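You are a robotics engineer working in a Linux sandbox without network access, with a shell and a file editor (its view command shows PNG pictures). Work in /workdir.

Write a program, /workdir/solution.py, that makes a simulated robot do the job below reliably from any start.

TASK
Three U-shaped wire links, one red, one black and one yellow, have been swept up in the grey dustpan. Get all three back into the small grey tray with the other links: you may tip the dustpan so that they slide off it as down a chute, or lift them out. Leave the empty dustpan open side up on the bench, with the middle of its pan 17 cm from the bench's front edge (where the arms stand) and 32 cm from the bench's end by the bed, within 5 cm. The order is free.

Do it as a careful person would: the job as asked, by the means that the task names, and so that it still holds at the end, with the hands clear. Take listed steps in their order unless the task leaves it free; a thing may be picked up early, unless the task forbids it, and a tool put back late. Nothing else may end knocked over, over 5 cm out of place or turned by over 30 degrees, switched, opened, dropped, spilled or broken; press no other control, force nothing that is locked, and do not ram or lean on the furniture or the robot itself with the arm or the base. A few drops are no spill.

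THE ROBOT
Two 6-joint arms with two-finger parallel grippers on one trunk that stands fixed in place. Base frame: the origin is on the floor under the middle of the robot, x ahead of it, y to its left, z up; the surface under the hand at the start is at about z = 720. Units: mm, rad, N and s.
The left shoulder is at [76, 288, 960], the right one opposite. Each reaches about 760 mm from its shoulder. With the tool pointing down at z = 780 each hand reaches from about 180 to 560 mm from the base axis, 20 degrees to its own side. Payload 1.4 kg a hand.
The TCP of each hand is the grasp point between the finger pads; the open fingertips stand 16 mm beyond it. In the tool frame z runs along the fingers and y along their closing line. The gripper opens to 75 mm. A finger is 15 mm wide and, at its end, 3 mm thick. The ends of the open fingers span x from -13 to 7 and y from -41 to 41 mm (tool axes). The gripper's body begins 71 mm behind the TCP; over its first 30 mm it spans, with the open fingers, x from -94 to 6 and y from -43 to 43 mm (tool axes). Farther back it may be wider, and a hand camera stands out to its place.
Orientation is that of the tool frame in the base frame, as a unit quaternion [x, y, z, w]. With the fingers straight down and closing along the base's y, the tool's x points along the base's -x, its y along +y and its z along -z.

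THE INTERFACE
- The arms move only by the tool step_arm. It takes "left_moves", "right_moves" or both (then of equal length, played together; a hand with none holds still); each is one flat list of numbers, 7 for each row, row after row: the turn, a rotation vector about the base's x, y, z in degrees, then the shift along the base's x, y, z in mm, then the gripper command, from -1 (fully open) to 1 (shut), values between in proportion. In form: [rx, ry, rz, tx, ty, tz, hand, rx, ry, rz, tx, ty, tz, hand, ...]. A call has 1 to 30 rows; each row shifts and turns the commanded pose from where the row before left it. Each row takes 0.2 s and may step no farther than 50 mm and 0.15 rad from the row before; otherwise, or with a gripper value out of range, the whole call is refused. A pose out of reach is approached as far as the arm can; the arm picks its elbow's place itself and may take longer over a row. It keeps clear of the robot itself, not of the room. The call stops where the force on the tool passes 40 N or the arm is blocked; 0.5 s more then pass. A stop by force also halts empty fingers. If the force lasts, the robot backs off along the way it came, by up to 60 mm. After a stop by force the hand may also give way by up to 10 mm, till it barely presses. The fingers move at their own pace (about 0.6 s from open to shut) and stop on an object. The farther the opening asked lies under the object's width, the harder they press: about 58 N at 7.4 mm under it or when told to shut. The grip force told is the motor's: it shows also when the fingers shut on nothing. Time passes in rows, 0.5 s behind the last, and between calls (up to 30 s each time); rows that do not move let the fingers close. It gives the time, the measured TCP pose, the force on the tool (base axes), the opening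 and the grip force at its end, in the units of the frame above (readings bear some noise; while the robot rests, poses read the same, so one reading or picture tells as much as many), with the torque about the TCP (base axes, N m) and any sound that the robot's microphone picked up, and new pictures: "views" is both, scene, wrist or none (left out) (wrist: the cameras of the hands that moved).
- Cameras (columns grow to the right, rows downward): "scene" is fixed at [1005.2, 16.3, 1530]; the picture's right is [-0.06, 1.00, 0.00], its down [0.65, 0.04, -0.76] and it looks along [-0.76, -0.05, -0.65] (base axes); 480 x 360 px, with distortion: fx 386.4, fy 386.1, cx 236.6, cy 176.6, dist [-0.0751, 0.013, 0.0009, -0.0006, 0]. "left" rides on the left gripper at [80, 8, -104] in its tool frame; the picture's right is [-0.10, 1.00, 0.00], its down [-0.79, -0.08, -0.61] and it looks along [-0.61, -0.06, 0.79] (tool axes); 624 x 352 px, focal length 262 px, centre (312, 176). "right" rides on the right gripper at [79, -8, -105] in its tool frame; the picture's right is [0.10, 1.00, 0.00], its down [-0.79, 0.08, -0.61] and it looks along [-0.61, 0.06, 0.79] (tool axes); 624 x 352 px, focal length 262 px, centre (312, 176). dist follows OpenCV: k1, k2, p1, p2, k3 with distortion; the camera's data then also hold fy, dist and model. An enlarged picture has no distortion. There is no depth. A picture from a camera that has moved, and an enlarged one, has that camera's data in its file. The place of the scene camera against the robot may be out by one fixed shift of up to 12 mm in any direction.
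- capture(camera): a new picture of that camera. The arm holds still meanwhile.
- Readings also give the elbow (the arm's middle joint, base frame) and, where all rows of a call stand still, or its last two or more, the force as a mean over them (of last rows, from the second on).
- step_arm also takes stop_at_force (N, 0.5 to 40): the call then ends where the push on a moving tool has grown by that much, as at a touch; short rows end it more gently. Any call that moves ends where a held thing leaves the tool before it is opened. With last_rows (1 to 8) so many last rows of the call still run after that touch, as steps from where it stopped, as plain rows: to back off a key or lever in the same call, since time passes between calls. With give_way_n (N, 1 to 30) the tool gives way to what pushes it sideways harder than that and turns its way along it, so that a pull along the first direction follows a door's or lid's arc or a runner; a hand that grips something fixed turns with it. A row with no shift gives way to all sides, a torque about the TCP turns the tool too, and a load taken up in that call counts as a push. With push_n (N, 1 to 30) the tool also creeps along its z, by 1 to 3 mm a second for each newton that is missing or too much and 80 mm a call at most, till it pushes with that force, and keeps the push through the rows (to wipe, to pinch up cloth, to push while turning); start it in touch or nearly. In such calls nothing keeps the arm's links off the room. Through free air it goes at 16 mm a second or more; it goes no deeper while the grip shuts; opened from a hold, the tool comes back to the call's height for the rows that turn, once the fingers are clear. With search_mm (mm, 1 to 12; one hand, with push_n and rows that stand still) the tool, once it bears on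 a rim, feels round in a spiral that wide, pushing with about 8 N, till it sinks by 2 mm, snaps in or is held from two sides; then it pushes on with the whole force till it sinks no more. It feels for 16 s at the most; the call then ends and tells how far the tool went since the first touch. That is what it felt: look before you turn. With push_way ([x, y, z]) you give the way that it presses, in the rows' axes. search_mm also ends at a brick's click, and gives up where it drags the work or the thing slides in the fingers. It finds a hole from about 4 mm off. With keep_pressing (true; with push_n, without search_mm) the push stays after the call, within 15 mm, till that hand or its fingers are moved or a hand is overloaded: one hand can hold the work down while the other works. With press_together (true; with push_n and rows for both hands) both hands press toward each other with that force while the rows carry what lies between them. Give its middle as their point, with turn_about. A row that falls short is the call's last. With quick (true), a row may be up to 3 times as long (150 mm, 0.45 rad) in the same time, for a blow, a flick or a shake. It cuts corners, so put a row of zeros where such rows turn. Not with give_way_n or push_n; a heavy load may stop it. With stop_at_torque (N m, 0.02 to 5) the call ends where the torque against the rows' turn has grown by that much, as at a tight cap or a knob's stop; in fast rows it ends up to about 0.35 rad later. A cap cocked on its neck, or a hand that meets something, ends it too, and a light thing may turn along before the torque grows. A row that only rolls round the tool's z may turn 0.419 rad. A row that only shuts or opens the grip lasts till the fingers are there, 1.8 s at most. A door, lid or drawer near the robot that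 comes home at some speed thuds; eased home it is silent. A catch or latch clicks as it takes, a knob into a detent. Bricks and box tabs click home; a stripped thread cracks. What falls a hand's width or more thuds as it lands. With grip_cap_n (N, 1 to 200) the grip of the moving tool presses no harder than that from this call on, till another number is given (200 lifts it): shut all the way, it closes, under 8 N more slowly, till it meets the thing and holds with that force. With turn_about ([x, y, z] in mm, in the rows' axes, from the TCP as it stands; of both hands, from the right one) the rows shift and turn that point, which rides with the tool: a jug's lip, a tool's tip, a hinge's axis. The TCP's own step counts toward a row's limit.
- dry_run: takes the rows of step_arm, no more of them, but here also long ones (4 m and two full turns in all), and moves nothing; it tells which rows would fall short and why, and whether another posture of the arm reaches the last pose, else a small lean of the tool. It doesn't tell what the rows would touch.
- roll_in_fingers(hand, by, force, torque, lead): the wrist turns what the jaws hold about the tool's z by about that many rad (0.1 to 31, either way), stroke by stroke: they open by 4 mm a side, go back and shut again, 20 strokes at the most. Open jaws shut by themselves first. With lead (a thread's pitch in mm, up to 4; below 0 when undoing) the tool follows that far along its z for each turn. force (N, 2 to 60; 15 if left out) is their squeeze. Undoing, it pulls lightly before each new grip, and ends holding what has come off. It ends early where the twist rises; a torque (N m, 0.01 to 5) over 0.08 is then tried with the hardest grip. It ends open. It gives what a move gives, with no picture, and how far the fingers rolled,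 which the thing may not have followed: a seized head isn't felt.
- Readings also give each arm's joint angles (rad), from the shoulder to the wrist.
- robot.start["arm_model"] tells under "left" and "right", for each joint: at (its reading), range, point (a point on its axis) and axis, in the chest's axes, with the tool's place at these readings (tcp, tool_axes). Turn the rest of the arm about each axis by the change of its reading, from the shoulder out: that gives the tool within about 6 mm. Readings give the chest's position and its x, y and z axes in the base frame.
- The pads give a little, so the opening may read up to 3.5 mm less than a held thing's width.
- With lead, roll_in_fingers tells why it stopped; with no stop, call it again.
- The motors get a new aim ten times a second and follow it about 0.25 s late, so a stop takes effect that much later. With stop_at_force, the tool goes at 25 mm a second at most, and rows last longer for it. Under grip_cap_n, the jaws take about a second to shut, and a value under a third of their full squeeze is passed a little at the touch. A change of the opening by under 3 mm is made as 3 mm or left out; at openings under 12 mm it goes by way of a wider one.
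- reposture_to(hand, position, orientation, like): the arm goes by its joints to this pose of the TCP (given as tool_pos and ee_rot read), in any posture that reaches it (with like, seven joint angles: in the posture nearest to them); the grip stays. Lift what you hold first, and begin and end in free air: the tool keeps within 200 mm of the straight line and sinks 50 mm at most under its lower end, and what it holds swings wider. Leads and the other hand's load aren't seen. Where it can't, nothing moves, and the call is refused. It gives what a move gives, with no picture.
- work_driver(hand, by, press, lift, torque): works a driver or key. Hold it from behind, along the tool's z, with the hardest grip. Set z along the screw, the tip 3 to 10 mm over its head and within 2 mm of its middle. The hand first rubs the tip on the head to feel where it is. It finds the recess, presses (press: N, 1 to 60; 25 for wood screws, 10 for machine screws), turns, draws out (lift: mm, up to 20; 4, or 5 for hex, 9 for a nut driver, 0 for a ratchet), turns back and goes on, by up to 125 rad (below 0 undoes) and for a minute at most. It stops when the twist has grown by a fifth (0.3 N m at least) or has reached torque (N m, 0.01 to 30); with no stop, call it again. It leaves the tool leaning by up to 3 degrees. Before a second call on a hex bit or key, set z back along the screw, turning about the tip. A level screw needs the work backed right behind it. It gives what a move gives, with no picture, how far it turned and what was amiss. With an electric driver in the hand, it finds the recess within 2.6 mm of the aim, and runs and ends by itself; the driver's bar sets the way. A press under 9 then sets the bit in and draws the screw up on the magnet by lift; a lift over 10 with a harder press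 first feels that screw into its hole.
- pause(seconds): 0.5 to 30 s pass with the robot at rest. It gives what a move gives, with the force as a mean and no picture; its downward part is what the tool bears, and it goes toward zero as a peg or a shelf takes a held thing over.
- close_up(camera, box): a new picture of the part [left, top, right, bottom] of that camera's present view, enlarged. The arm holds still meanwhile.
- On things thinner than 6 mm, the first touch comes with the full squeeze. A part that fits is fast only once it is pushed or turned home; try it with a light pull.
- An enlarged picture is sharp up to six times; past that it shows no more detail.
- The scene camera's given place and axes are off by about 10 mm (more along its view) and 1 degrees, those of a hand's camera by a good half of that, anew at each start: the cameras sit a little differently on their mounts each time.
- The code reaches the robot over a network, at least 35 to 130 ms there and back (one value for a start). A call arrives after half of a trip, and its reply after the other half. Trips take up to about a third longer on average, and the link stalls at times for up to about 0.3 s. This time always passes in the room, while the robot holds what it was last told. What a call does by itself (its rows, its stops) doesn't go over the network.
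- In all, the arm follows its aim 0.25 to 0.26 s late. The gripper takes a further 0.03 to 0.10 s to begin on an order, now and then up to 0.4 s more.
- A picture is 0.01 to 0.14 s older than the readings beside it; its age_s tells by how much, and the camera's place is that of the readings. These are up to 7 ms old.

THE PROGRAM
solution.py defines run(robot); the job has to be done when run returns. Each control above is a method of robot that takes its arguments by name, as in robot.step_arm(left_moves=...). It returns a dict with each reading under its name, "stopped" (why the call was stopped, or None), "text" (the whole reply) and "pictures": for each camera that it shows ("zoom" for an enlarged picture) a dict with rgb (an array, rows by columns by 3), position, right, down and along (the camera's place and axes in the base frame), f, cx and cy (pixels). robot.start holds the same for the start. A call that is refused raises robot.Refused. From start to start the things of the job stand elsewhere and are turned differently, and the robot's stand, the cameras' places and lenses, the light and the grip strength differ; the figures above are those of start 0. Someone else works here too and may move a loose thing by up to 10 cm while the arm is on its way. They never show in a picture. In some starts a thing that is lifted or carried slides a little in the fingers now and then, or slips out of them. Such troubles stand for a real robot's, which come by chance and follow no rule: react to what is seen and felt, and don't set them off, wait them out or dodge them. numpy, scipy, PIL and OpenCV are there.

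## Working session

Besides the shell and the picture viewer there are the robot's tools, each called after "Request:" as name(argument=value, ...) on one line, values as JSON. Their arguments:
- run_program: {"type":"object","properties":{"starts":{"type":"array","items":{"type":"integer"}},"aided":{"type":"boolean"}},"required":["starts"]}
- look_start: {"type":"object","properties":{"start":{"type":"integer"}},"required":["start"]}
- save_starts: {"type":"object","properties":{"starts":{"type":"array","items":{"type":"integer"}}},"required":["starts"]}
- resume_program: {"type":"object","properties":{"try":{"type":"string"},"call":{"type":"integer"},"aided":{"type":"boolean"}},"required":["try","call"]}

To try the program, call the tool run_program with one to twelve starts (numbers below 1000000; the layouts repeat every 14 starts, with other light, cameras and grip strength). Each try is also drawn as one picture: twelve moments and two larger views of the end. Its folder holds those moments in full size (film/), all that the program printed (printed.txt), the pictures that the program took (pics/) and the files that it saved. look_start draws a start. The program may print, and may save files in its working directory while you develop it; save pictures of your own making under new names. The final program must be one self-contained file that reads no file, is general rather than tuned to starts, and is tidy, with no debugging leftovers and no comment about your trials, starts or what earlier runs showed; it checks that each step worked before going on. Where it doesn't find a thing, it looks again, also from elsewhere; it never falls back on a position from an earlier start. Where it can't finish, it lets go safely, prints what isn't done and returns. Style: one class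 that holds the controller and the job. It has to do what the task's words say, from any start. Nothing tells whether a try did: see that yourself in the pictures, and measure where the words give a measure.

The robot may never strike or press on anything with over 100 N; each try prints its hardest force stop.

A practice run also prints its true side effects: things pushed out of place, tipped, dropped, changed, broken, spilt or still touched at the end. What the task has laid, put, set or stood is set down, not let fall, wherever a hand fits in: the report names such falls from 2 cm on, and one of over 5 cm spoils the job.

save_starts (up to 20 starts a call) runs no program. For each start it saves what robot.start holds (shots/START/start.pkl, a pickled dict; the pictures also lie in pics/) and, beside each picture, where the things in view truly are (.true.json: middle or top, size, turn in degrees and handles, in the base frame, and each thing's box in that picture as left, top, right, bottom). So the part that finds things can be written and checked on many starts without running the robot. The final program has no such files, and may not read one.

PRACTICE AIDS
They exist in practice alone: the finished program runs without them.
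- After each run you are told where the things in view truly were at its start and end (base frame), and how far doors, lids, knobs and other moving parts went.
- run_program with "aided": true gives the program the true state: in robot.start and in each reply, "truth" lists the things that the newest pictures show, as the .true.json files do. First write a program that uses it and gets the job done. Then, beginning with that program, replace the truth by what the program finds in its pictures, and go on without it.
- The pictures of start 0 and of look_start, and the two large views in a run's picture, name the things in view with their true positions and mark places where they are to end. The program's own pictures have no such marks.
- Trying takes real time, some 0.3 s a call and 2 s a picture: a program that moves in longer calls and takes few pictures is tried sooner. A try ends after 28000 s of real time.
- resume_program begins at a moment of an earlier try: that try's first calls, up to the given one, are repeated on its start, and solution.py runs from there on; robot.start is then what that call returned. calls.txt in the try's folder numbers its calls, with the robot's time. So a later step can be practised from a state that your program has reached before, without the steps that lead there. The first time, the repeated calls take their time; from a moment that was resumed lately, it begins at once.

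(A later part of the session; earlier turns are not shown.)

View /tmp/sc_a.png

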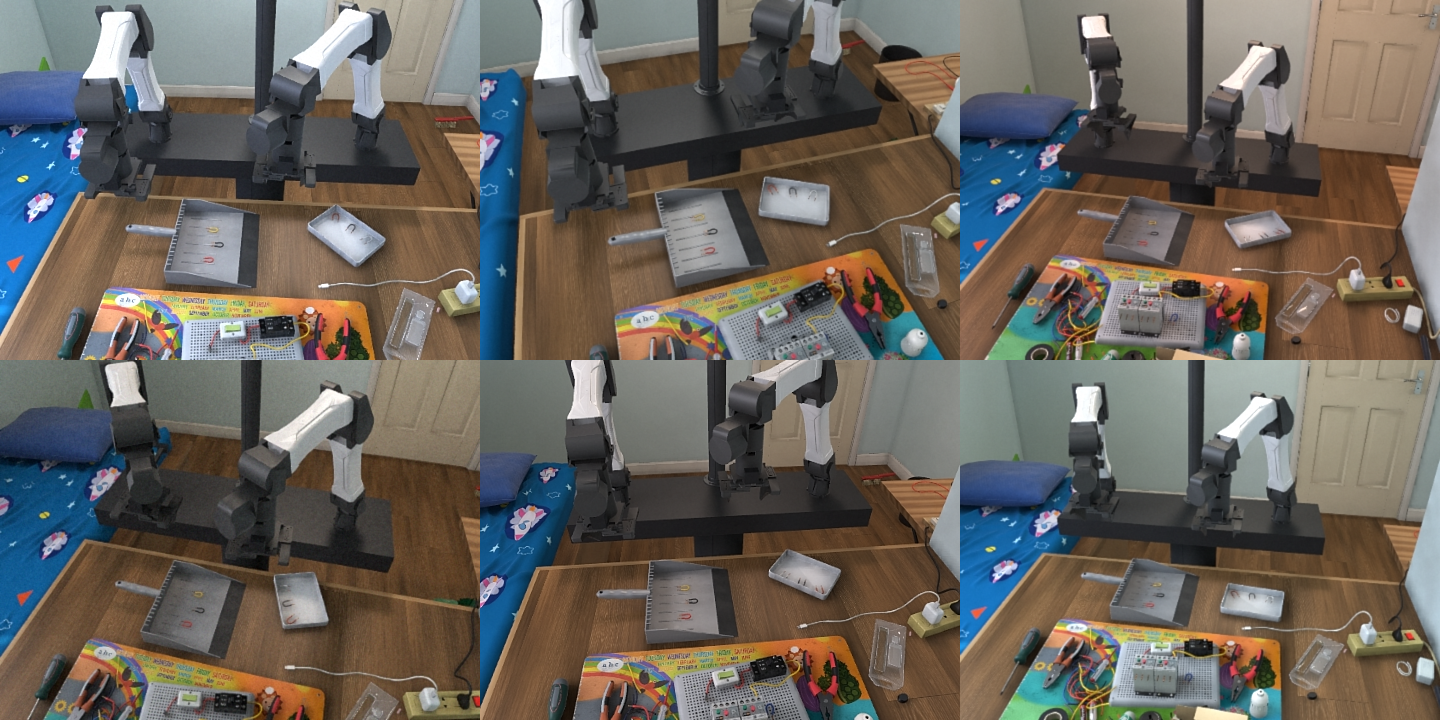

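View /tmp/sc_b.png

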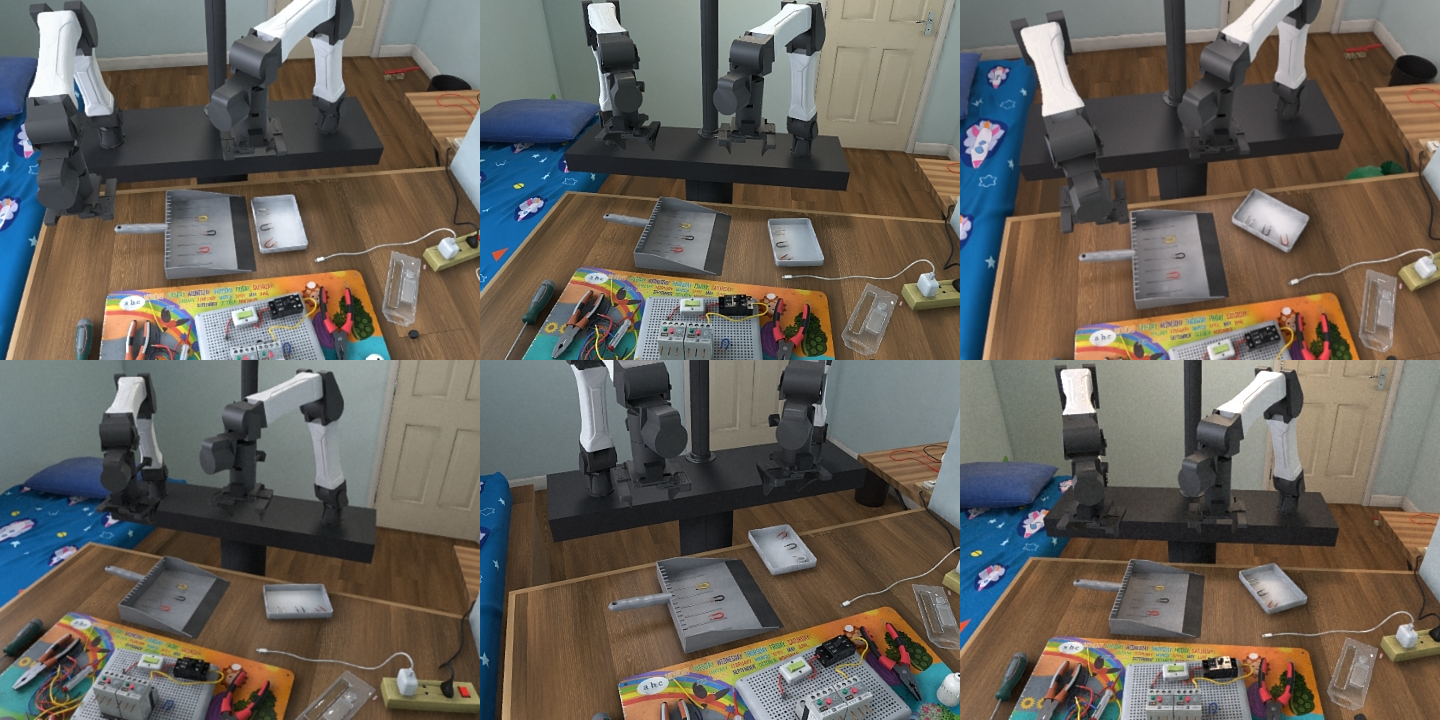

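```bash
cd /workdir; python3 -c "
import json,pickle
for i in range(14):
    T={}
    for c in ('scene','left','right'):
        for t in json.load(open(f'shots/{i}/pics/000_{c}.true.json'))['things']: T[t['name']]=t
    d=pickle.load(open(f'shots/{i}/start.pkl','rb'))
    print('---',i,d['left_tool_pos'],d['right_tool_pos'],d['chest position'],d['chest axes'][0],d['pictures']['scene']['position'])
    for n,t in T.items():
        if 'link' in n or 'dustpan' in n or 'bench' in n or 'plug' in n:
            print('  ',n,{k:v for k,v in t.items() if k not in('name','box')})
    print('  other:',[ (n,t.get('centre')) for n,t in T.items() if not('link' in n or 'dustpan' in n or 'bench' in n or 'plug' in n) and t.get('centre',[999])[0]<560])
"
```

```text
--- 0 [326.5, 63.0, 941.0] [373.9, -282.2, 939.9] [0.1, 0.0, 959.9] [1.0, -0.0002, 0.0] [1005.2   16.3 1530. ]
   narrow red wire link {'centre': [400.0, -124.0, 725.0], 'size': [33.0, 16.0, 3.0], 'yaw': -90.0, 'tilt': 0, 'foot_top_z': [723.0, 727.0]}
   grey link tray {'centre': [298.0, 233.0, 731.0], 'size': [170.0, 120.0, 22.0], 'yaw': -137.0, 'tilt': 0, 'foot_top_z': [720.0, 742.0]}
   narrow black wire link {'centre': [350.0, -104.0, 725.0], 'size': [33.0, 16.0, 3.0], 'yaw': -90.0, 'tilt': 0, 'foot_top_z': [724.0, 727.0]}
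   narrow yellow wire link {'centre': [300.0, -124.0, 725.0], 'size': [33.0, 16.0, 3.0], 'yaw': -90.0, 'tilt': 0, 'foot_top_z': [723.0, 727.0]}
   dustpan {'centre': [350.0, -168.0, 752.0], 'size': [343.0, 245.0, 64.0], 'yaw': 90.0, 'tilt': 0, 'foot_top_z': [720.0, 783.0], 'handles': [[350.0, -287.0, 769.0]]}
   bench front {'top': [300.0, 0.0, 720.0], 'size': [1000.0, 220.0], 'yaw': -90.0}
   charging cable plug {'centre': [458.0, 161.0, 723.0], 'size': [25.0, 10.0, 6.0], 'yaw': -78.0, 'tilt': 0, 'foot_top_z': [720.0, 725.0]}
   wide grey wire link {'centre': [271.0, 252.0, 725.0], 'size': [33.0, 18.0, 3.0], 'yaw': -35.0, 'tilt': 0, 'foot_top_z': [724.0, 727.0]}
   wide white wire link {'centre': [309.0, 288.0, 725.0], 'size': [33.0, 18.0, 3.0], 'yaw': -58.0, 'tilt': 0, 'foot_top_z': [724.0, 727.0]}
  other: []
--- 1 [270.8, 30.0, 983.5] [366.3, -330.7, 939.8] [-0.0, 0.0, 959.9] [1.0, -0.0002, 0.0] [ 944.8 -242.5 1553.1]
   narrow red wire link {'centre': [400.0, -124.0, 725.0], 'size': [33.0, 16.0, 3.0], 'yaw': -90.0, 'tilt': 0, 'foot_top_z': [723.0, 727.0]}
   grey link tray {'centre': [316.0, 126.0, 731.0], 'size': [170.0, 120.0, 22.0], 'yaw': -117.0, 'tilt': 0, 'foot_top_z': [720.0, 742.0]}
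   narrow black wire link {'centre': [350.0, -104.0, 725.0], 'size': [33.0, 16.0, 3.0], 'yaw': -90.0, 'tilt': 0, 'foot_top_z': [724.0, 727.0]}
   narrow yellow wire link {'centre': [300.0, -124.0, 725.0], 'size': [33.0, 16.0, 3.0], 'yaw': -90.0, 'tilt': 0, 'foot_top_z': [723.0, 727.0]}
   dustpan {'centre': [350.0, -168.0, 752.0], 'size': [343.0, 245.0, 64.0], 'yaw': 90.0, 'tilt': 0, 'foot_top_z': [720.0, 783.0], 'handles': [[350.0, -287.0, 769.0]]}
   bench front {'top': [300.0, 0.0, 720.0], 'size': [1000.0, 220.0], 'yaw': -90.0}
   wide orange wire link {'centre': [261.0, 88.0, 725.0], 'size': [33.0, 18.0, 3.0], 'yaw': 8.0, 'tilt': 0, 'foot_top_z': [724.0, 727.0]}
   wide grey wire link {'centre': [284.0, 135.0, 725.0], 'size': [33.0, 18.0, 3.0], 'yaw': -15.0, 'tilt': 0, 'foot_top_z': [724.0, 727.0]}
   wide white wire link {'centre': [308.0, 182.0, 725.0], 'size': [33.0, 18.0, 3.0], 'yaw': -38.0, 'tilt': 0, 'foot_top_z': [724.0, 727.0]}
   charging cable plug {'centre': [458.0, 161.0, 723.0], 'size': [25.0, 10.0, 6.0], 'yaw': -78.0, 'tilt': 0, 'foot_top_z': [720.0, 725.0]}
  other: []
--- 2 [363.5, 153.9, 940.7] [289.0, -167.8, 1018.1] [0.0, -0.1, 960.1] [1.0, -0.0002, 0.0] [1372.7  256.1 1576.8]
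   narrow red wire link {'centre': [400.0, -74.0, 725.0], 'size': [33.0, 16.0, 3.0], 'yaw': -90.0, 'tilt': 0, 'foot_top_z': [723.0, 727.0]}
   grey link tray {'centre': [275.0, 255.0, 731.0], 'size': [170.0, 120.0, 22.0], 'yaw': 120.0, 'tilt': 0, 'foot_top_z': [720.0, 742.0]}
   narrow black wire link {'centre': [350.0, -54.0, 725.0], 'size': [33.0, 16.0, 3.0], 'yaw': -90.0, 'tilt': 0, 'foot_top_z': [724.0, 727.0]}
   narrow yellow wire link {'centre': [300.0, -74.0, 725.0], 'size': [33.0, 16.0, 3.0], 'yaw': -90.0, 'tilt': 0, 'foot_top_z': [723.0, 727.0]}
   dustpan {'centre': [350.0, -118.0, 752.0], 'size': [343.0, 245.0, 64.0], 'yaw': 90.0, 'tilt': 0, 'foot_top_z': [720.0, 783.0], 'handles': [[350.0, -237.0, 769.0]]}
   bench front {'top': [300.0, 50.0, 720.0], 'size': [1000.0, 220.0], 'yaw': -90.0}
   wide white wire link {'centre': [326.0, 231.0, 725.0], 'size': [33.0, 18.0, 3.0], 'yaw': -161.0, 'tilt': 0, 'foot_top_z': [724.0, 727.0]}
   charging cable plug {'centre': [458.0, 211.0, 723.0], 'size': [25.0, 10.0, 6.0], 'yaw': -78.0, 'tilt': 0, 'foot_top_z': [720.0, 725.0]}
   wide grey wire link {'centre': [300.0, 277.0, 725.0], 'size': [33.0, 18.0, 3.0], 'yaw': -138.0, 'tilt': 0, 'foot_top_z': [724.0, 727.0]}
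  other: [('white charging cable', [451.0, 399.0, 749.0]), ('empty blister pack', [553.0, 392.0, 725.0])]
--- 3 [317.1, 106.1, 975.6] [304.8, -138.2, 1016.5] [-0.0, 0.0, 959.8] [1.0, 0.0, 0.0] [ 912.4  187.9 1600. ]
   narrow red wire link {'centre': [400.0, -73.0, 725.0], 'size': [33.0, 16.0, 3.0], 'yaw': -90.0, 'tilt': 0, 'foot_top_z': [723.0, 727.0]}
   grey link tray {'centre': [256.0, 209.0, 731.0], 'size': [170.0, 120.0, 22.0], 'yaw': 18.0, 'tilt': 0, 'foot_top_z': [720.0, 742.0]}
   narrow black wire link {'centre': [350.0, -54.0, 725.0], 'size': [33.0, 16.0, 3.0], 'yaw': -90.0, 'tilt': 0, 'foot_top_z': [724.0, 727.0]}
   narrow yellow wire link {'centre': [300.0, -73.0, 725.0], 'size': [33.0, 16.0, 3.0], 'yaw': -90.0, 'tilt': 0, 'foot_top_z': [723.0, 727.0]}
   dustpan {'centre': [350.0, -118.0, 752.0], 'size': [343.0, 245.0, 64.0], 'yaw': 90.0, 'tilt': 0, 'foot_top_z': [720.0, 783.0], 'handles': [[350.0, -237.0, 769.0]]}
   bench front {'top': [300.0, 50.0, 720.0], 'size': [1000.0, 220.0], 'yaw': -90.0}
   wide grey wire link {'centre': [272.0, 180.0, 725.0], 'size': [33.0, 18.0, 3.0], 'yaw': 120.0, 'tilt': 0, 'foot_top_z': [724.0, 727.0]}
   wide orange wire link {'centre': [322.0, 198.0, 725.0], 'size': [33.0, 18.0, 3.0], 'yaw': 143.0, 'tilt': 0, 'foot_top_z': [724.0, 727.0]}
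   wide white wire link {'centre': [222.0, 164.0, 725.0], 'size': [33.0, 18.0, 3.0], 'yaw': 97.0, 'tilt': 0, 'foot_top_z': [724.0, 727.0]}
   charging cable plug {'centre': [458.0, 212.0, 723.0], 'size': [25.0, 10.0, 6.0], 'yaw': -78.0, 'tilt': 0, 'foot_top_z': [720.0, 725.0]}
  other: []
--- 4 [270.4, 33.3, 993.0] [327.8, -267.2, 939.9] [0.1, 0.1, 960.1] [1.0, -0.0002, 0.0] [1041.5 -108.5 1466.8]
   narrow red wire link {'centre': [400.0, -124.0, 725.0], 'size': [33.0, 16.0, 3.0], 'yaw': -90.0, 'tilt': 0, 'foot_top_z': [723.0, 727.0]}
   grey link tray {'centre': [280.0, 215.0, 731.0], 'size': [170.0, 120.0, 22.0], 'yaw': 51.0, 'tilt': 0, 'foot_top_z': [720.0, 742.0]}
   narrow black wire link {'centre': [350.0, -104.0, 725.0], 'size': [33.0, 16.0, 3.0], 'yaw': -90.0, 'tilt': 0, 'foot_top_z': [724.0, 727.0]}
   narrow yellow wire link {'centre': [300.0, -124.0, 725.0], 'size': [33.0, 16.0, 3.0], 'yaw': -90.0, 'tilt': 0, 'foot_top_z': [723.0, 727.0]}
   dustpan {'centre': [350.0, -168.0, 752.0], 'size': [343.0, 245.0, 64.0], 'yaw': 90.0, 'tilt': 0, 'foot_top_z': [720.0, 783.0], 'handles': [[350.0, -287.0, 769.0]]}
   bench front {'top': [300.0, 0.0, 720.0], 'size': [1000.0, 220.0], 'yaw': -90.0}
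   wide white wire link {'centre': [276.0, 159.0, 725.0], 'size': [33.0, 18.0, 3.0], 'yaw': 130.0, 'tilt': 0, 'foot_top_z': [724.0, 727.0]}
   wide grey wire link {'centre': [309.0, 199.0, 725.0], 'size': [33.0, 18.0, 3.0], 'yaw': 153.0, 'tilt': 0, 'foot_top_z': [724.0, 727.0]}
   wide orange wire link {'centre': [342.0, 240.0, 725.0], 'size': [33.0, 18.0, 3.0], 'yaw': 176.0, 'tilt': 0, 'foot_top_z': [724.0, 727.0]}
   charging cable plug {'centre': [458.0, 161.0, 723.0], 'size': [25.0, 10.0, 6.0], 'yaw': -78.0, 'tilt': 0, 'foot_top_z': [720.0, 725.0]}
  other: []
--- 5 [314.6, 113.9, 940.4] [331.9, -216.9, 966.2] [-0.0, 0.1, 960.1] [1.0, -0.0002, 0.0] [1405.4  198.2 1550.9]
   narrow red wire link {'centre': [400.0, -74.0, 725.0], 'size': [33.0, 16.0, 3.0], 'yaw': -90.0, 'tilt': 0, 'foot_top_z': [723.0, 727.0]}
   grey link tray {'centre': [350.0, 225.0, 731.0], 'size': [170.0, 120.0, 22.0], 'yaw': -96.0, 'tilt': 0, 'foot_top_z': [720.0, 742.0]}
   narrow black wire link {'centre': [350.0, -54.0, 725.0], 'size': [33.0, 16.0, 3.0], 'yaw': -90.0, 'tilt': 0, 'foot_top_z': [724.0, 727.0]}
   narrow yellow wire link {'centre': [300.0, -74.0, 725.0], 'size': [33.0, 16.0, 3.0], 'yaw': -90.0, 'tilt': 0, 'foot_top_z': [723.0, 727.0]}
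   dustpan {'centre': [350.0, -118.0, 752.0], 'size': [343.0, 245.0, 64.0], 'yaw': 90.0, 'tilt': 0, 'foot_top_z': [720.0, 783.0], 'handles': [[350.0, -237.0, 769.0]]}
   bench front {'top': [300.0, 50.0, 720.0], 'size': [1000.0, 220.0], 'yaw': -90.0}
   wide orange wire link {'centre': [313.0, 170.0, 725.0], 'size': [33.0, 18.0, 3.0], 'yaw': 29.0, 'tilt': 0, 'foot_top_z': [724.0, 727.0]}
   wide grey wire link {'centre': [317.0, 222.0, 725.0], 'size': [33.0, 18.0, 3.0], 'yaw': 6.0, 'tilt': 0, 'foot_top_z': [724.0, 727.0]}
   wide white wire link {'centre': [323.0, 274.0, 725.0], 'size': [33.0, 18.0, 3.0], 'yaw': -17.0, 'tilt': 0, 'foot_top_z': [724.0, 727.0]}
   charging cable plug {'centre': [458.0, 211.0, 723.0], 'size': [25.0, 10.0, 6.0], 'yaw': -78.0, 'tilt': 0, 'foot_top_z': [720.0, 725.0]}
  other: [('white charging cable', [451.0, 399.0, 749.0])]
--- 6 [267.9, 47.9, 986.7] [360.9, -291.7, 939.5] [0.0, 0.2, 960.0] [1.0, 0.0, 0.0] [ 903.4  -65.  1576.9]
   narrow red wire link {'centre': [350.0, -73.0, 725.0], 'size': [33.0, 16.0, 3.0], 'yaw': -90.0, 'tilt': 0, 'foot_top_z': [723.0, 727.0]}
   grey link tray {'centre': [289.0, 128.0, 731.0], 'size': [170.0, 120.0, 22.0], 'yaw': 1.0, 'tilt': 0, 'foot_top_z': [720.0, 742.0]}
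   narrow black wire link {'centre': [300.0, -54.0, 725.0], 'size': [33.0, 16.0, 3.0], 'yaw': -90.0, 'tilt': 0, 'foot_top_z': [724.0, 727.0]}
   narrow yellow wire link {'centre': [250.0, -73.0, 725.0], 'size': [33.0, 16.0, 3.0], 'yaw': -90.0, 'tilt': 0, 'foot_top_z': [723.0, 727.0]}
   dustpan {'centre': [300.0, -118.0, 752.0], 'size': [343.0, 245.0, 64.0], 'yaw': 90.0, 'tilt': 0, 'foot_top_z': [720.0, 783.0], 'handles': [[300.0, -237.0, 769.0]]}
   bench front {'top': [250.0, 50.0, 720.0], 'size': [1000.0, 220.0], 'yaw': -90.0}
   wide white wire link {'centre': [243.0, 95.0, 725.0], 'size': [33.0, 18.0, 3.0], 'yaw': 80.0, 'tilt': 0, 'foot_top_z': [724.0, 727.0]}
   wide grey wire link {'centre': [296.0, 96.0, 725.0], 'size': [33.0, 18.0, 3.0], 'yaw': 103.0, 'tilt': 0, 'foot_top_z': [724.0, 727.0]}
   wide orange wire link {'centre': [348.0, 97.0, 725.0], 'size': [33.0, 18.0, 3.0], 'yaw': 126.0, 'tilt': 0, 'foot_top_z': [724.0, 727.0]}
  other: [('8 cm straight yellow wire', [520.0, -185.0, 732.0])]
--- 7 [302.3, 140.9, 982.4] [306.3, -129.4, 977.2] [0.1, -0.1, 960.0] [1.0, -0.0002, 0.0] [1097.6  183.9 1393.6]
   narrow red wire link {'centre': [400.0, -24.0, 725.0], 'size': [33.0, 16.0, 3.0], 'yaw': -90.0, 'tilt': 0, 'foot_top_z': [723.0, 727.0]}
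   grey link tray {'centre': [332.0, 282.0, 731.0], 'size': [170.0, 120.0, 22.0], 'yaw': 9.0, 'tilt': 0, 'foot_top_z': [720.0, 742.0]}
   narrow black wire link {'centre': [350.0, -4.0, 725.0], 'size': [33.0, 16.0, 3.0], 'yaw': -90.0, 'tilt': 0, 'foot_top_z': [724.0, 727.0]}
   narrow yellow wire link {'centre': [300.0, -24.0, 725.0], 'size': [33.0, 16.0, 3.0], 'yaw': -90.0, 'tilt': 0, 'foot_top_z': [723.0, 727.0]}
   dustpan {'centre': [350.0, -68.0, 752.0], 'size': [343.0, 245.0, 64.0], 'yaw': 90.0, 'tilt': 0, 'foot_top_z': [720.0, 783.0], 'handles': [[350.0, -187.0, 769.0]]}
   bench front {'top': [300.0, 100.0, 720.0], 'size': [1000.0, 220.0], 'yaw': -90.0}
   wide white wire link {'centre': [291.0, 243.0, 725.0], 'size': [33.0, 18.0, 3.0], 'yaw': 88.0, 'tilt': 0, 'foot_top_z': [724.0, 727.0]}
   wide grey wire link {'centre': [343.0, 251.0, 725.0], 'size': [33.0, 18.0, 3.0], 'yaw': 111.0, 'tilt': 0, 'foot_top_z': [724.0, 727.0]}
   wide orange wire link {'centre': [395.0, 260.0, 725.0], 'size': [33.0, 18.0, 3.0], 'yaw': 134.0, 'tilt': 0, 'foot_top_z': [724.0, 727.0]}
   charging cable plug {'centre': [458.0, 261.0, 723.0], 'size': [25.0, 10.0, 6.0], 'yaw': -78.0, 'tilt': 0, 'foot_top_z': [720.0, 725.0]}
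  other: []
--- 8 [265.1, 60.8, 961.6] [376.4, -209.7, 939.7] [0.1, -0.2, 959.9] [1.0, 0.0, 0.0] [ 918.6  -85.6 1645.2]
   narrow red wire link {'centre': [450.0, -73.0, 725.0], 'size': [33.0, 16.0, 3.0], 'yaw': -90.0, 'tilt': 0, 'foot_top_z': [723.0, 727.0]}
   grey link tray {'centre': [329.0, 199.0, 731.0], 'size': [170.0, 120.0, 22.0], 'yaw': 47.0, 'tilt': 0, 'foot_top_z': [720.0, 742.0]}
   narrow black wire link {'centre': [400.0, -54.0, 725.0], 'size': [33.0, 16.0, 3.0], 'yaw': -90.0, 'tilt': 0, 'foot_top_z': [724.0, 727.0]}
   narrow yellow wire link {'centre': [350.0, -73.0, 725.0], 'size': [33.0, 16.0, 3.0], 'yaw': -90.0, 'tilt': 0, 'foot_top_z': [723.0, 727.0]}
   dustpan {'centre': [400.0, -118.0, 752.0], 'size': [343.0, 245.0, 64.0], 'yaw': 90.0, 'tilt': 0, 'foot_top_z': [720.0, 783.0], 'handles': [[400.0, -237.0, 769.0]]}
   bench front {'top': [350.0, 50.0, 720.0], 'size': [1000.0, 220.0], 'yaw': -90.0}
   wide white wire link {'centre': [322.0, 143.0, 725.0], 'size': [33.0, 18.0, 3.0], 'yaw': 127.0, 'tilt': 0, 'foot_top_z': [724.0, 727.0]}
   wide grey wire link {'centre': [357.0, 182.0, 725.0], 'size': [33.0, 18.0, 3.0], 'yaw': 149.0, 'tilt': 0, 'foot_top_z': [724.0, 727.0]}
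   wide orange wire link {'centre': [392.0, 221.0, 725.0], 'size': [33.0, 18.0, 3.0], 'yaw': 172.0, 'tilt': 0, 'foot_top_z': [724.0, 727.0]}
   right bench drawer {'centre': [443.0, -179.0, 618.0], 'handles': [[222.0, -179.0, 635.0]], 'moves': 'slides', 'axis': [-1.0, 0.0, 0.0], 'now': 0.0, 'shut_open': [0.0, 340.0]}
   charging cable plug {'centre': [508.0, 212.0, 723.0], 'size': [25.0, 10.0, 6.0], 'yaw': -78.0, 'tilt': 0, 'foot_top_z': [720.0, 725.0]}
  other: []
--- 9 [315.7, 110.5, 972.0] [359.2, -165.9, 939.6] [0.0, -0.0, 959.8] [1.0, -0.0002, 0.0] [1094.8  348.9 1376.9]
   narrow red wire link {'centre': [450.0, -74.0, 725.0], 'size': [33.0, 16.0, 3.0], 'yaw': -90.0, 'tilt': 0, 'foot_top_z': [723.0, 727.0]}
   grey link tray {'centre': [313.0, 254.0, 731.0], 'size': [170.0, 120.0, 22.0], 'yaw': 110.0, 'tilt': 0, 'foot_top_z': [720.0, 742.0]}
   narrow black wire link {'centre': [400.0, -54.0, 725.0], 'size': [33.0, 16.0, 3.0], 'yaw': -90.0, 'tilt': 0, 'foot_top_z': [724.0, 727.0]}
   narrow yellow wire link {'centre': [350.0, -74.0, 725.0], 'size': [33.0, 16.0, 3.0], 'yaw': -90.0, 'tilt': 0, 'foot_top_z': [723.0, 727.0]}
   dustpan {'centre': [400.0, -118.0, 752.0], 'size': [343.0, 245.0, 64.0], 'yaw': 90.0, 'tilt': 0, 'foot_top_z': [720.0, 783.0], 'handles': [[400.0, -237.0, 769.0]]}
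   bench front {'top': [350.0, 50.0, 720.0], 'size': [1000.0, 220.0], 'yaw': -90.0}
   wide white wire link {'centre': [360.0, 222.0, 725.0], 'size': [33.0, 18.0, 3.0], 'yaw': -171.0, 'tilt': 0, 'foot_top_z': [724.0, 727.0]}
   wide grey wire link {'centre': [341.0, 271.0, 725.0], 'size': [33.0, 18.0, 3.0], 'yaw': -148.0, 'tilt': 0, 'foot_top_z': [724.0, 727.0]}
   wide orange wire link {'centre': [322.0, 320.0, 725.0], 'size': [33.0, 18.0, 3.0], 'yaw': -125.0, 'tilt': 0, 'foot_top_z': [724.0, 727.0]}
   charging cable plug {'centre': [508.0, 211.0, 723.0], 'size': [25.0, 10.0, 6.0], 'yaw': -78.0, 'tilt': 0, 'foot_top_z': [720.0, 725.0]}
  other: []
--- 10 [324.4, 75.6, 941.0] [326.8, -220.3, 968.5] [-0.1, -0.1, 960.0] [1.0, -0.0002, 0.0] [1061.1 -340.7 1391.9]
   narrow red wire link {'centre': [450.0, -124.0, 725.0], 'size': [33.0, 16.0, 3.0], 'yaw': -90.0, 'tilt': 0, 'foot_top_z': [723.0, 727.0]}
   grey link tray {'centre': [282.0, 112.0, 731.0], 'size': [170.0, 120.0, 22.0], 'yaw': 178.0, 'tilt': 0, 'foot_top_z': [720.0, 742.0]}
   narrow black wire link {'centre': [400.0, -104.0, 725.0], 'size': [33.0, 16.0, 3.0], 'yaw': -90.0, 'tilt': 0, 'foot_top_z': [724.0, 727.0]}
   narrow yellow wire link {'centre': [350.0, -124.0, 725.0], 'size': [33.0, 16.0, 3.0], 'yaw': -90.0, 'tilt': 0, 'foot_top_z': [723.0, 727.0]}
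   dustpan {'centre': [400.0, -168.0, 752.0], 'size': [343.0, 245.0, 64.0], 'yaw': 90.0, 'tilt': 0, 'foot_top_z': [720.0, 783.0], 'handles': [[400.0, -287.0, 769.0]]}
   bench front {'top': [350.0, 0.0, 720.0], 'size': [1000.0, 220.0], 'yaw': -90.0}
   wide white wire link {'centre': [329.0, 143.0, 725.0], 'size': [33.0, 18.0, 3.0], 'yaw': -103.0, 'tilt': 0, 'foot_top_z': [724.0, 727.0]}
   wide grey wire link {'centre': [277.0, 145.0, 725.0], 'size': [33.0, 18.0, 3.0], 'yaw': -80.0, 'tilt': 0, 'foot_top_z': [724.0, 727.0]}
   charging cable plug {'centre': [508.0, 161.0, 723.0], 'size': [25.0, 10.0, 6.0], 'yaw': -78.0, 'tilt': 0, 'foot_top_z': [720.0, 725.0]}
  other: [('white charging cable', [501.0, 349.0, 749.0])]
--- 11 [324.6, 80.0, 940.7] [350.2, -185.9, 940.4] [-0.0, 0.2, 960.0] [1.0, 0.0, 0.0] [1095.4   80.1 1393.5]
   narrow red wire link {'centre': [400.0, -73.0, 725.0], 'size': [33.0, 16.0, 3.0], 'yaw': -90.0, 'tilt': 0, 'foot_top_z': [723.0, 727.0]}
   grey link tray {'centre': [283.0, 240.0, 731.0], 'size': [170.0, 120.0, 22.0], 'yaw': 25.0, 'tilt': 0, 'foot_top_z': [720.0, 742.0]}
   narrow black wire link {'centre': [350.0, -54.0, 725.0], 'size': [33.0, 16.0, 3.0], 'yaw': -90.0, 'tilt': 0, 'foot_top_z': [724.0, 727.0]}
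   narrow yellow wire link {'centre': [300.0, -73.0, 725.0], 'size': [33.0, 16.0, 3.0], 'yaw': -90.0, 'tilt': 0, 'foot_top_z': [723.0, 727.0]}
   dustpan {'centre': [350.0, -118.0, 752.0], 'size': [343.0, 245.0, 64.0], 'yaw': 90.0, 'tilt': 0, 'foot_top_z': [720.0, 783.0], 'handles': [[350.0, -237.0, 769.0]]}
   bench front {'top': [300.0, 50.0, 720.0], 'size': [1000.0, 220.0], 'yaw': -90.0}
   wide white wire link {'centre': [255.0, 191.0, 725.0], 'size': [33.0, 18.0, 3.0], 'yaw': 104.0, 'tilt': 0, 'foot_top_z': [724.0, 727.0]}
   wide grey wire link {'centre': [302.0, 213.0, 725.0], 'size': [33.0, 18.0, 3.0], 'yaw': 127.0, 'tilt': 0, 'foot_top_z': [724.0, 727.0]}
   wide orange wire link {'centre': [349.0, 236.0, 725.0], 'size': [33.0, 18.0, 3.0], 'yaw': 150.0, 'tilt': 0, 'foot_top_z': [724.0, 727.0]}
   charging cable plug {'centre': [458.0, 212.0, 723.0], 'size': [25.0, 10.0, 6.0], 'yaw': -78.0, 'tilt': 0, 'foot_top_z': [720.0, 725.0]}
  other: []
--- 12 [310.2, 118.3, 984.5] [366.3, -142.9, 940.0] [0.0, -0.1, 959.9] [1.0, -0.0002, 0.0] [ 897.5  461.5 1577. ]
   narrow red wire link {'centre': [450.0, -24.0, 725.0], 'size': [33.0, 16.0, 3.0], 'yaw': -90.0, 'tilt': 0, 'foot_top_z': [723.0, 727.0]}
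   grey link tray {'centre': [296.0, 290.0, 731.0], 'size': [170.0, 120.0, 22.0], 'yaw': 88.0, 'tilt': 0, 'foot_top_z': [720.0, 742.0]}
   narrow black wire link {'centre': [400.0, -4.0, 725.0], 'size': [33.0, 16.0, 3.0], 'yaw': -90.0, 'tilt': 0, 'foot_top_z': [724.0, 727.0]}
   narrow yellow wire link {'centre': [350.0, -24.0, 725.0], 'size': [33.0, 16.0, 3.0], 'yaw': -90.0, 'tilt': 0, 'foot_top_z': [723.0, 727.0]}
   dustpan {'centre': [400.0, -68.0, 752.0], 'size': [343.0, 245.0, 64.0], 'yaw': 90.0, 'tilt': 0, 'foot_top_z': [720.0, 783.0], 'handles': [[400.0, -187.0, 769.0]]}
   bench front {'top': [350.0, 100.0, 720.0], 'size': [1000.0, 220.0], 'yaw': -90.0}
   wide white wire link {'centre': [327.0, 243.0, 725.0], 'size': [33.0, 18.0, 3.0], 'yaw': 167.0, 'tilt': 0, 'foot_top_z': [724.0, 727.0]}
   wide grey wire link {'centre': [329.0, 295.0, 725.0], 'size': [33.0, 18.0, 3.0], 'yaw': -170.0, 'tilt': 0, 'foot_top_z': [724.0, 727.0]}
   wide orange wire link {'centre': [329.0, 348.0, 725.0], 'size': [33.0, 18.0, 3.0], 'yaw': -147.0, 'tilt': 0, 'foot_top_z': [724.0, 727.0]}
   charging cable plug {'centre': [508.0, 261.0, 723.0], 'size': [25.0, 10.0, 6.0], 'yaw': -78.0, 'tilt': 0, 'foot_top_z': [720.0, 725.0]}
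  other: []
--- 13 [267.6, 48.5, 984.9] [370.5, -237.7, 939.7] [0.1, -0.1, 960.1] [1.0, 0.0, 0.0] [ 949.1  -38.6 1584.9]
   narrow red wire link {'centre': [400.0, -73.0, 725.0], 'size': [33.0, 16.0, 3.0], 'yaw': -90.0, 'tilt': 0, 'foot_top_z': [723.0, 727.0]}
   grey link tray {'centre': [305.0, 184.0, 731.0], 'size': [170.0, 120.0, 22.0], 'yaw': -34.0, 'tilt': 0, 'foot_top_z': [720.0, 742.0]}
   narrow black wire link {'centre': [350.0, -54.0, 725.0], 'size': [33.0, 16.0, 3.0], 'yaw': -90.0, 'tilt': 0, 'foot_top_z': [724.0, 727.0]}
   narrow yellow wire link {'centre': [300.0, -73.0, 725.0], 'size': [33.0, 16.0, 3.0], 'yaw': -90.0, 'tilt': 0, 'foot_top_z': [723.0, 727.0]}
   dustpan {'centre': [350.0, -118.0, 752.0], 'size': [343.0, 245.0, 64.0], 'yaw': 90.0, 'tilt': 0, 'foot_top_z': [720.0, 783.0], 'handles': [[350.0, -237.0, 769.0]]}
   bench front {'top': [300.0, 50.0, 720.0], 'size': [1000.0, 220.0], 'yaw': -90.0}
   wide orange wire link {'centre': [336.0, 125.0, 725.0], 'size': [33.0, 18.0, 3.0], 'yaw': 91.0, 'tilt': 0, 'foot_top_z': [724.0, 727.0]}
   wide grey wire link {'centre': [292.0, 154.0, 725.0], 'size': [33.0, 18.0, 3.0], 'yaw': 68.0, 'tilt': 0, 'foot_top_z': [724.0, 727.0]}
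   wide white wire link {'centre': [249.0, 183.0, 725.0], 'size': [33.0, 18.0, 3.0], 'yaw': 45.0, 'tilt': 0, 'foot_top_z': [724.0, 727.0]}
  other: []
```

```bash
mkdir -p /workdir/dev; cd /workdir/dev; cat > kin.py <<'E'
import numpy as np, pickle
from scipy.spatial.transform import Rotation as Rot
class Arm:
    def __init__(s,start,hand):
        m=start['arm_model'][hand]; k=[0,1,3,4,5,6]
        s.at=np.array(m['at'])[k]; s.rng=np.array(m['range'])[k]
        c=np.array(start['chest position']); A=np.array(start['chest axes']).T
        s.pt=np.array(m['point'])[k]@A.T+c; s.ax=np.array(m['axis'])[k]@A.T
        s.tcp=A@np.array(m['tcp'])+c; s.R=A@np.array(m['tool_axes']).T
    def fk(s,q):
        R=np.eye(3); t=np.zeros(3); P=[];Ax=[]
        for i in range(6):
            P.append(R@s.pt[i]+t); Ax.append(R@s.ax[i])
            r=Rot.from_rotvec(s.ax[i]*(q[i]-s.at[i])).as_matrix()
            t=t+R@(s.pt[i]-r@s.pt[i]); R=R@r
        return R@s.tcp+t,R@s.R,np.array(P),np.array(Ax)
    def ik(s,p,R,q=None):
        q=s.at.copy() if q is None else q.copy()
        for it in range(100):
            p0,R0,P,Ax=s.fk(q)
            e=np.r_[p-p0,200*Rot.from_matrix(R@R0.T).as_rotvec()]
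            if np.linalg.norm(e)<0.3: return q
            J=np.r_[np.cross(Ax,p0-P).T,200*Ax.T]
            dq=np.linalg.solve(J.T@J+25*np.eye(6),J.T@e)
            q=np.clip(q+dq*min(1,0.4/np.abs(dq).max()),s.rng[:,0],s.rng[:,1])
        return None
def ori(yaw,lean=0):
    return (Rot.from_euler('z',yaw,degrees=True)*Rot.from_euler('y',180-lean,degrees=True)).as_matrix()
if __name__=='__main__':
    import json
    st=pickle.load(open('../shots/0/start.pkl','rb'))
    Rr=Arm(st,'right');L=Arm(st,'left')
    print(ori(0,20))
    for lean in (0,10,20,30,40):
        for r in range(400,760,10):
            q=Rr.ik(np.array([60+r*.5,-300+r*.866,745]),ori(60,lean))
            if q is None: break
            last=(r,q.round(2))
        print(lean,last)
    for i in range(14):
        T={}
        for c in ('scene','left','right'):
            for t in json.load(open(f'../shots/{i}/pics/000_{c}.true.json'))['things']: T[t['name']]=t
        tr=np.array(T['grey link tray']['centre']);tr[2]=745
        az=np.degrees(np.arctan2(tr[1]+300,tr[0]-60))
        def minlean(A,p,yaw):
            for l in range(0,60,5):
                q=A.ik(p,ori(yaw,l))
                if q is not None and q[2]<2.6: return l
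        print(i,'R->tray',round(np.hypot(tr[0]-60,tr[1]+300)),minlean(Rr,tr,az),[ (minlean(Rr,np.r_[T[f'narrow {c} wire link']['centre'][:2],739],90),minlean(L,np.r_[T[f'narrow {c} wire link']['centre'][:2],739],-90)) for c in ('yellow','black','red')])
E
python3 kin.py
```

```text
[[-0.93969262  0.          0.34202014]
 [ 0.          1.          0.        ]
 [-0.34202014  0.         -0.93969262]]
0 (490, array([ 1.05,  1.44,  0.42,  1.29,  1.57, -0.  ]))
10 (530, array([ 1.05,  1.39,  0.49,  1.09,  1.57, -0.  ]))
20 (570, array([ 1.05,  1.36,  0.56,  0.87,  1.57, -0.  ]))
30 (610, array([ 1.05,  1.37,  0.6 ,  0.65,  1.57, -0.  ]))
40 (650, array([ 1.05,  1.41,  0.57,  0.46,  1.57, -0.  ]))
0 R->tray 584 25 [(0, 0), (0, 0), (0, 15)]
1 R->tray 497 5 [(0, 0), (0, 0), (0, 15)]
2 R->tray 595 25 [(0, 0), (0, 0), (0, 5)]
3 R->tray 545 15 [(0, 0), (0, 0), (0, 5)]
4 R->tray 560 20 [(0, 0), (0, 0), (0, 15)]
5 R->tray 600 30 [(0, 0), (0, 0), (0, 5)]
6 R->tray 485 0 [(0, 0), (0, 0), (0, 0)]
7 R->tray 642 40 [(0, 0), (0, 0), (0, 0)]
8 R->tray 567 20 [(0, 0), (0, 0), (0, 15)]
9 R->tray 609 30 [(0, 0), (0, 0), (0, 15)]
10 R->tray 468 0 [(0, 5), (0, 10), (0, 25)]
11 R->tray 584 25 [(0, 0), (0, 0), (0, 5)]
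12 R->tray 635 35 [(0, 0), (0, 0), (0, 0)]
13 R->tray 542 15 [(0, 0), (0, 0), (0, 5)]
```

```bash
cd /workdir; cat > solution.py <<'E'
import numpy as np, pickle
from scipy.spatial.transform import Rotation as Rot
def ori(yaw,lean=0):
    return (Rot.from_euler('z',yaw,degrees=True)*Rot.from_euler('y',180-lean,degrees=True))
class X:
    def __init__(s,robot):
        s.r=robot; s.s=robot.start; s.log=[('start',robot.start)]; s.g={'left':-1,'right':-1}
    def pose(s,h): return np.array(s.s[h+'_tool_pos']),Rot.from_quat(s.s[h+'_ee_rot'])
    def rel(s,h,d,w=(0,0,0),n=None,tag='',views='none',**k):
        d=np.array(d,float);w=np.array(w,float)
        n=n or int(max(1,np.ceil(np.linalg.norm(d)/30),np.ceil(np.linalg.norm(w)/7)))
        p0,R0=s.pose(h)
        rows=np.tile(np.r_[w/n,d/n,s.g[h]],n).tolist()
        s.s=s.r.step_arm(**{h+'_moves':rows},views=views,**k); s.log.append((tag,s.s))
        p,R=s.pose(h)
        print(tag,h,'cmd',d.round(1),w.round(1),'got',(p-p0).round(1),np.degrees((R*R0.inv()).as_rotvec()).round(1),'pos',p,'F',s.s[h+'_contact_force'],'gap',s.s[h+'_finger_gap'],s.s[h+'_grasp_force'],s.s['stopped'],'t',s.s['time'])
    def go(s,h,p,R,**k):
        p0,R0=s.pose(h)
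        s.rel(h,np.array(p)-p0,np.degrees((R*R0.inv()).as_rotvec()),**k)
    def cap(s,c,tag):
        a=s.r.capture(camera=c); s.log.append((tag,a)); return a
    def zoom(s,c,box,tag):
        a=s.r.close_up(camera=c,box=box); s.log.append((tag,a)); 
        print(tag,{k:(v if k!='rgb' else v.shape) for k,v in a['pictures']['zoom'].items()}, list(a.keys()))
        return a
def run(robot):
    x=X(robot)
    try:
        x.zoom('scene',[115,185,275,305],'zpan')
        x.zoom('scene',[290,190,400,275],'ztray')
        x.zoom('scene',[0,0,480,360],'zall')
        h='right'
        x.go(h,[350,-104,880],ori(90),tag='a')
        print(x.s['text'])
        x.rel(h,[0,0,0],tag='still')
        x.go(h,[350,-104,880],ori(90),tag='b',views='wrist')
        x.g[h]=0
        x.go(h,[350,-104,810],ori(90),tag='c',views='wrist')
        x.zoom(h,[0,0,624,352],'zh')
        for d in ([2,0,0],[2,0,0],[2,0,0],[-2,0,0],[-2,0,0],[-2,0,0],[0,2,0],[0,2,0],[0,2,0],[0,-2,0],[0,-2,0],[0,-2,0],[0,0,2],[0,0,2],[0,0,2],[0,0,-2],[0,0,-2],[0,0,-2]):
            x.rel(h,d,tag='small')
        x.go(h,[350,-104,775],ori(90),tag='d',views='both')
        x.zoom(h,[212,60,412,240],'zh2')
        x.rel(h,[0,0,-50],n=25,tag='touch',views='both',stop_at_force=5)
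        print(x.s['text'])
        x.rel(h,[0,0,0],n=2,tag='still')
        x.g[h]=1
        x.rel(h,[0,0,0],n=4,tag='shut',views='wrist',grip_cap_n=15)
        x.rel(h,[0,0,30],n=4,tag='lift',views='both')
    finally:
        pickle.dump(x.log,open('log.pkl','wb'))
E
```

```text
(no output)
```

Request:
run_program(starts=[0], aided=true)

```text
start 0: the program ran to its end; ended at 33 s after 32 calls; force stops 0; side effects: none; picture: runs/002_start0/film.png
truly, at the start (base frame, mm): narrow red wire link middle [400.0, -124.0, 725.0], turned -90.0 degrees; grey link tray middle [298.0, 233.0, 731.0], turned -137.0 degrees; narrow black wire link middle [350.0, -104.0, 725.0], turned -90.0 degrees; narrow yellow wire link middle [300.0, -124.0, 725.0], turned -90.0 degrees; dustpan middle [350.0, -168.0, 752.0], turned 90.0 degrees; bench front top [300.0, 0.0, 720.0], turned -90.0 degrees; charging cable plug middle [458.0, 161.0, 723.0], turned -78.0 degrees; 8 cm straight yellow wire middle [570.0, -235.0, 732.0]; wide grey wire link middle [271.0, 252.0, 725.0], turned -35.0 degrees; breaker lever middle [588.0, 51.0, 779.0], turned to -22.0 degrees (shut -22.0, open 22.0); wide white wire link middle [309.0, 288.0, 725.0], turned -58.0 degrees; 8 cm gently bent dark blue wire middle [614.0, -231.0, 731.0]; large cross-head screwdriver middle [671.0, -384.0, 733.0], turned 2.0 degrees; green rocker switch middle [600.0, -41.0, 765.0], turned to -8.0 degrees (shut -8.0, open 8.0); yellow feed lead middle [626.0, 63.0, 780.0]; combination pliers middle [662.0, -280.0, 737.0], turned -7.0 degrees
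truly, at the end (base frame, mm): narrow red wire link middle [400.0, -124.0, 725.0], turned -90.0 degrees; grey link tray middle [298.0, 233.0, 731.0], turned -137.0 degrees; narrow black wire link middle [350.0, -104.0, 725.0], turned -90.0 degrees; narrow yellow wire link middle [300.0, -124.0, 725.0], turned -90.0 degrees; dustpan middle [350.0, -168.0, 752.0], turned 90.0 degrees; bench front top [300.0, 0.0, 720.0], turned -90.0 degrees; charging cable plug middle [458.0, 161.0, 723.0], turned -78.0 degrees; green rocker switch middle [600.0, -41.0, 765.0], turned to -8.0 degrees (shut -8.0, open 8.0); 8 cm straight yellow wire middle [570.0, -235.0, 732.0]; red switch lead end middle [586.0, 10.0, 755.0], turned 98.0 degrees; wide grey wire link middle [271.0, 252.0, 725.0], turned -35.0 degrees; red switch lead middle [608.0, -12.0, 752.0]; breaker lever middle [588.0, 51.0, 779.0], turned to -22.0 degrees (shut -22.0, open 22.0); 8 cm gently bent dark blue wire middle [614.0, -231.0, 731.0]; wide white wire link middle [309.0, 288.0, 725.0], turned -58.0 degrees; 5 cm straight red wire middle [645.0, -189.0, 731.0]
truly, parts that move: breaker lever turns from -22 (shut) to 22 (open) degrees: -22 at the start, -22 to -22 on the way, -22 at the end; green rocker switch turns from -8 (shut) to 8 (open) degrees: -8 at the start, -8 to -8 on the way, -8 at the end
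 F [1.9, 1.9, -1.2] gap 38.1 0.0 None t 17.7
small right cmd [0. 0. 2.] [0. 0. 0.] got [-1.5 -0.8  1.1] [-0.1  0.3  0. ] pos [ 351.  -116.3  873.6] F [2.1, 1.8, -1.8] gap 38.1 0.2 None t 18.5
small right cmd [ 0.  0. -2.] [0. 0. 0.] got [ 0.1  0.2 -0.2] [0. 0. 0.] pos [ 351.1 -116.1  873.4] F [1.9, 1.6, -0.9] gap 38.1 0.1 None t 19.3
small right cmd [ 0.  0. -2.] [0. 0. 0.] got [ 0.2  0.2 -0.3] [ 0.1 -0.1 -0. ] pos [ 351.3 -115.9  873.1] F [1.5, 0.9, 1.2] gap 38.1 0.1 None t 20.1
small right cmd [ 0.  0. -2.] [0. 0. 0.] got [ 0.4 -0.3 -0.2] [0. 0. 0.] pos [ 351.7 -116.2  872.9] F [2.4, 2.1, 0.6] gap 38.1 0.0 None t 20.9
d right cmd [ -1.7  12.2 -97.9] [ 0.1 -0.2  4.9] got [ 1.  1. -1.] [ 0.1 -0.3 -0. ] pos [ 352.7 -115.2  871.9] F [2.0, 1.1, 1.0] gap 38.1 0.0 None t 21.7
zh2 {'position': array([ 353.3, -194.8,  976.7]), 'right': array([-0.9999, -0.012 , -0.0027]), 'down': array([-0.0111,  0.7898,  0.6133]), 'along': array([-0.0053,  0.6133, -0.7898]), 'f': 511.5, 'cx': 312.0, 'cy': 226.8, 'age_s': 0.026, 'rgb': (352, 624, 3)} ['stopped', 'text', '1.96 times; it has an f, cx and cy of its own', 'truth', 'pictures']
touch right cmd [  0.   0. -50.] [0. 0. 0.] got [ 0.6  0.8 -1. ] [ 0.2 -0.3  0. ] pos [ 353.3 -114.4  870.9] F [1.5, 1.7, 2.0] gap 38.1 0.1 None t 27.3
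time: 27.3
left_tool_pos: [324.4, 65.0, 940.9]
left_ee_rot: [0.002, 1.0, 0.001, -0.005]
left_contact_force: [-1.0, 0.7, -0.1]
left_wrist_torque: [0.06, 0.08, 0.01]
left_finger_gap: 75.1
left_grasp_force: 0.0
left_joint angles: [0.649, 0.464, 0.0, 1.407, 1.281, 1.566, 0.644]
left_elbow: [170.1, 216.1, 1196.0]
right_tool_pos: [353.3, -114.4, 870.9]
right_ee_rot: [-0.676, 0.737, 0.0, 0.004]
right_contact_force: [1.5, 1.7, 2.0]
right_wrist_torque: [0.01, 0.01, -0.03]
right_finger_gap: 38.1
right_grasp_force: 0.1
right_joint angles: [0.658, 0.456, 0.0, 1.702, 0.976, 1.571, -0.827]
right_elbow: [168.1, -217.0, 1196.9]
right joints allow a turn about the tool's z of: [2.967, 0.0]
chest position: [0.1, 0.0, 959.9]
chest axes: [[1.0, 0.0, 0.0], [0.0, 1.0, 0.0], [0.0, 0.0, 1.0]]
still right cmd [0. 0. 0.] [0. 0. 0.] got [ 0.  -0.1 -0.1] [0. 0. 0.] pos [ 353.3 -114.5  870.8] F [1.1, 1.6, 1.9] gap 38.1 0.0 None t 28.3
shut right cmd [0. 0. 0.] [0. 0. 0.] got [ 0.9  0.3 -2. ] [ 0.1 -0.3  0.2] pos [ 354.2 -114.2  868.8] F [2.4, 1.4, 0.9] gap 0.0 11.5 None t 31.9
lift right cmd [ 0.  0. 30.] [0. 0. 0.] got [-4.6 -3.7 10.8] [-1.   1.3 -0. ] pos [ 349.6 -117.9  879.6] F [-0.2, -0.3, -1.8] gap 0.0 10.8 None t 33.1
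```

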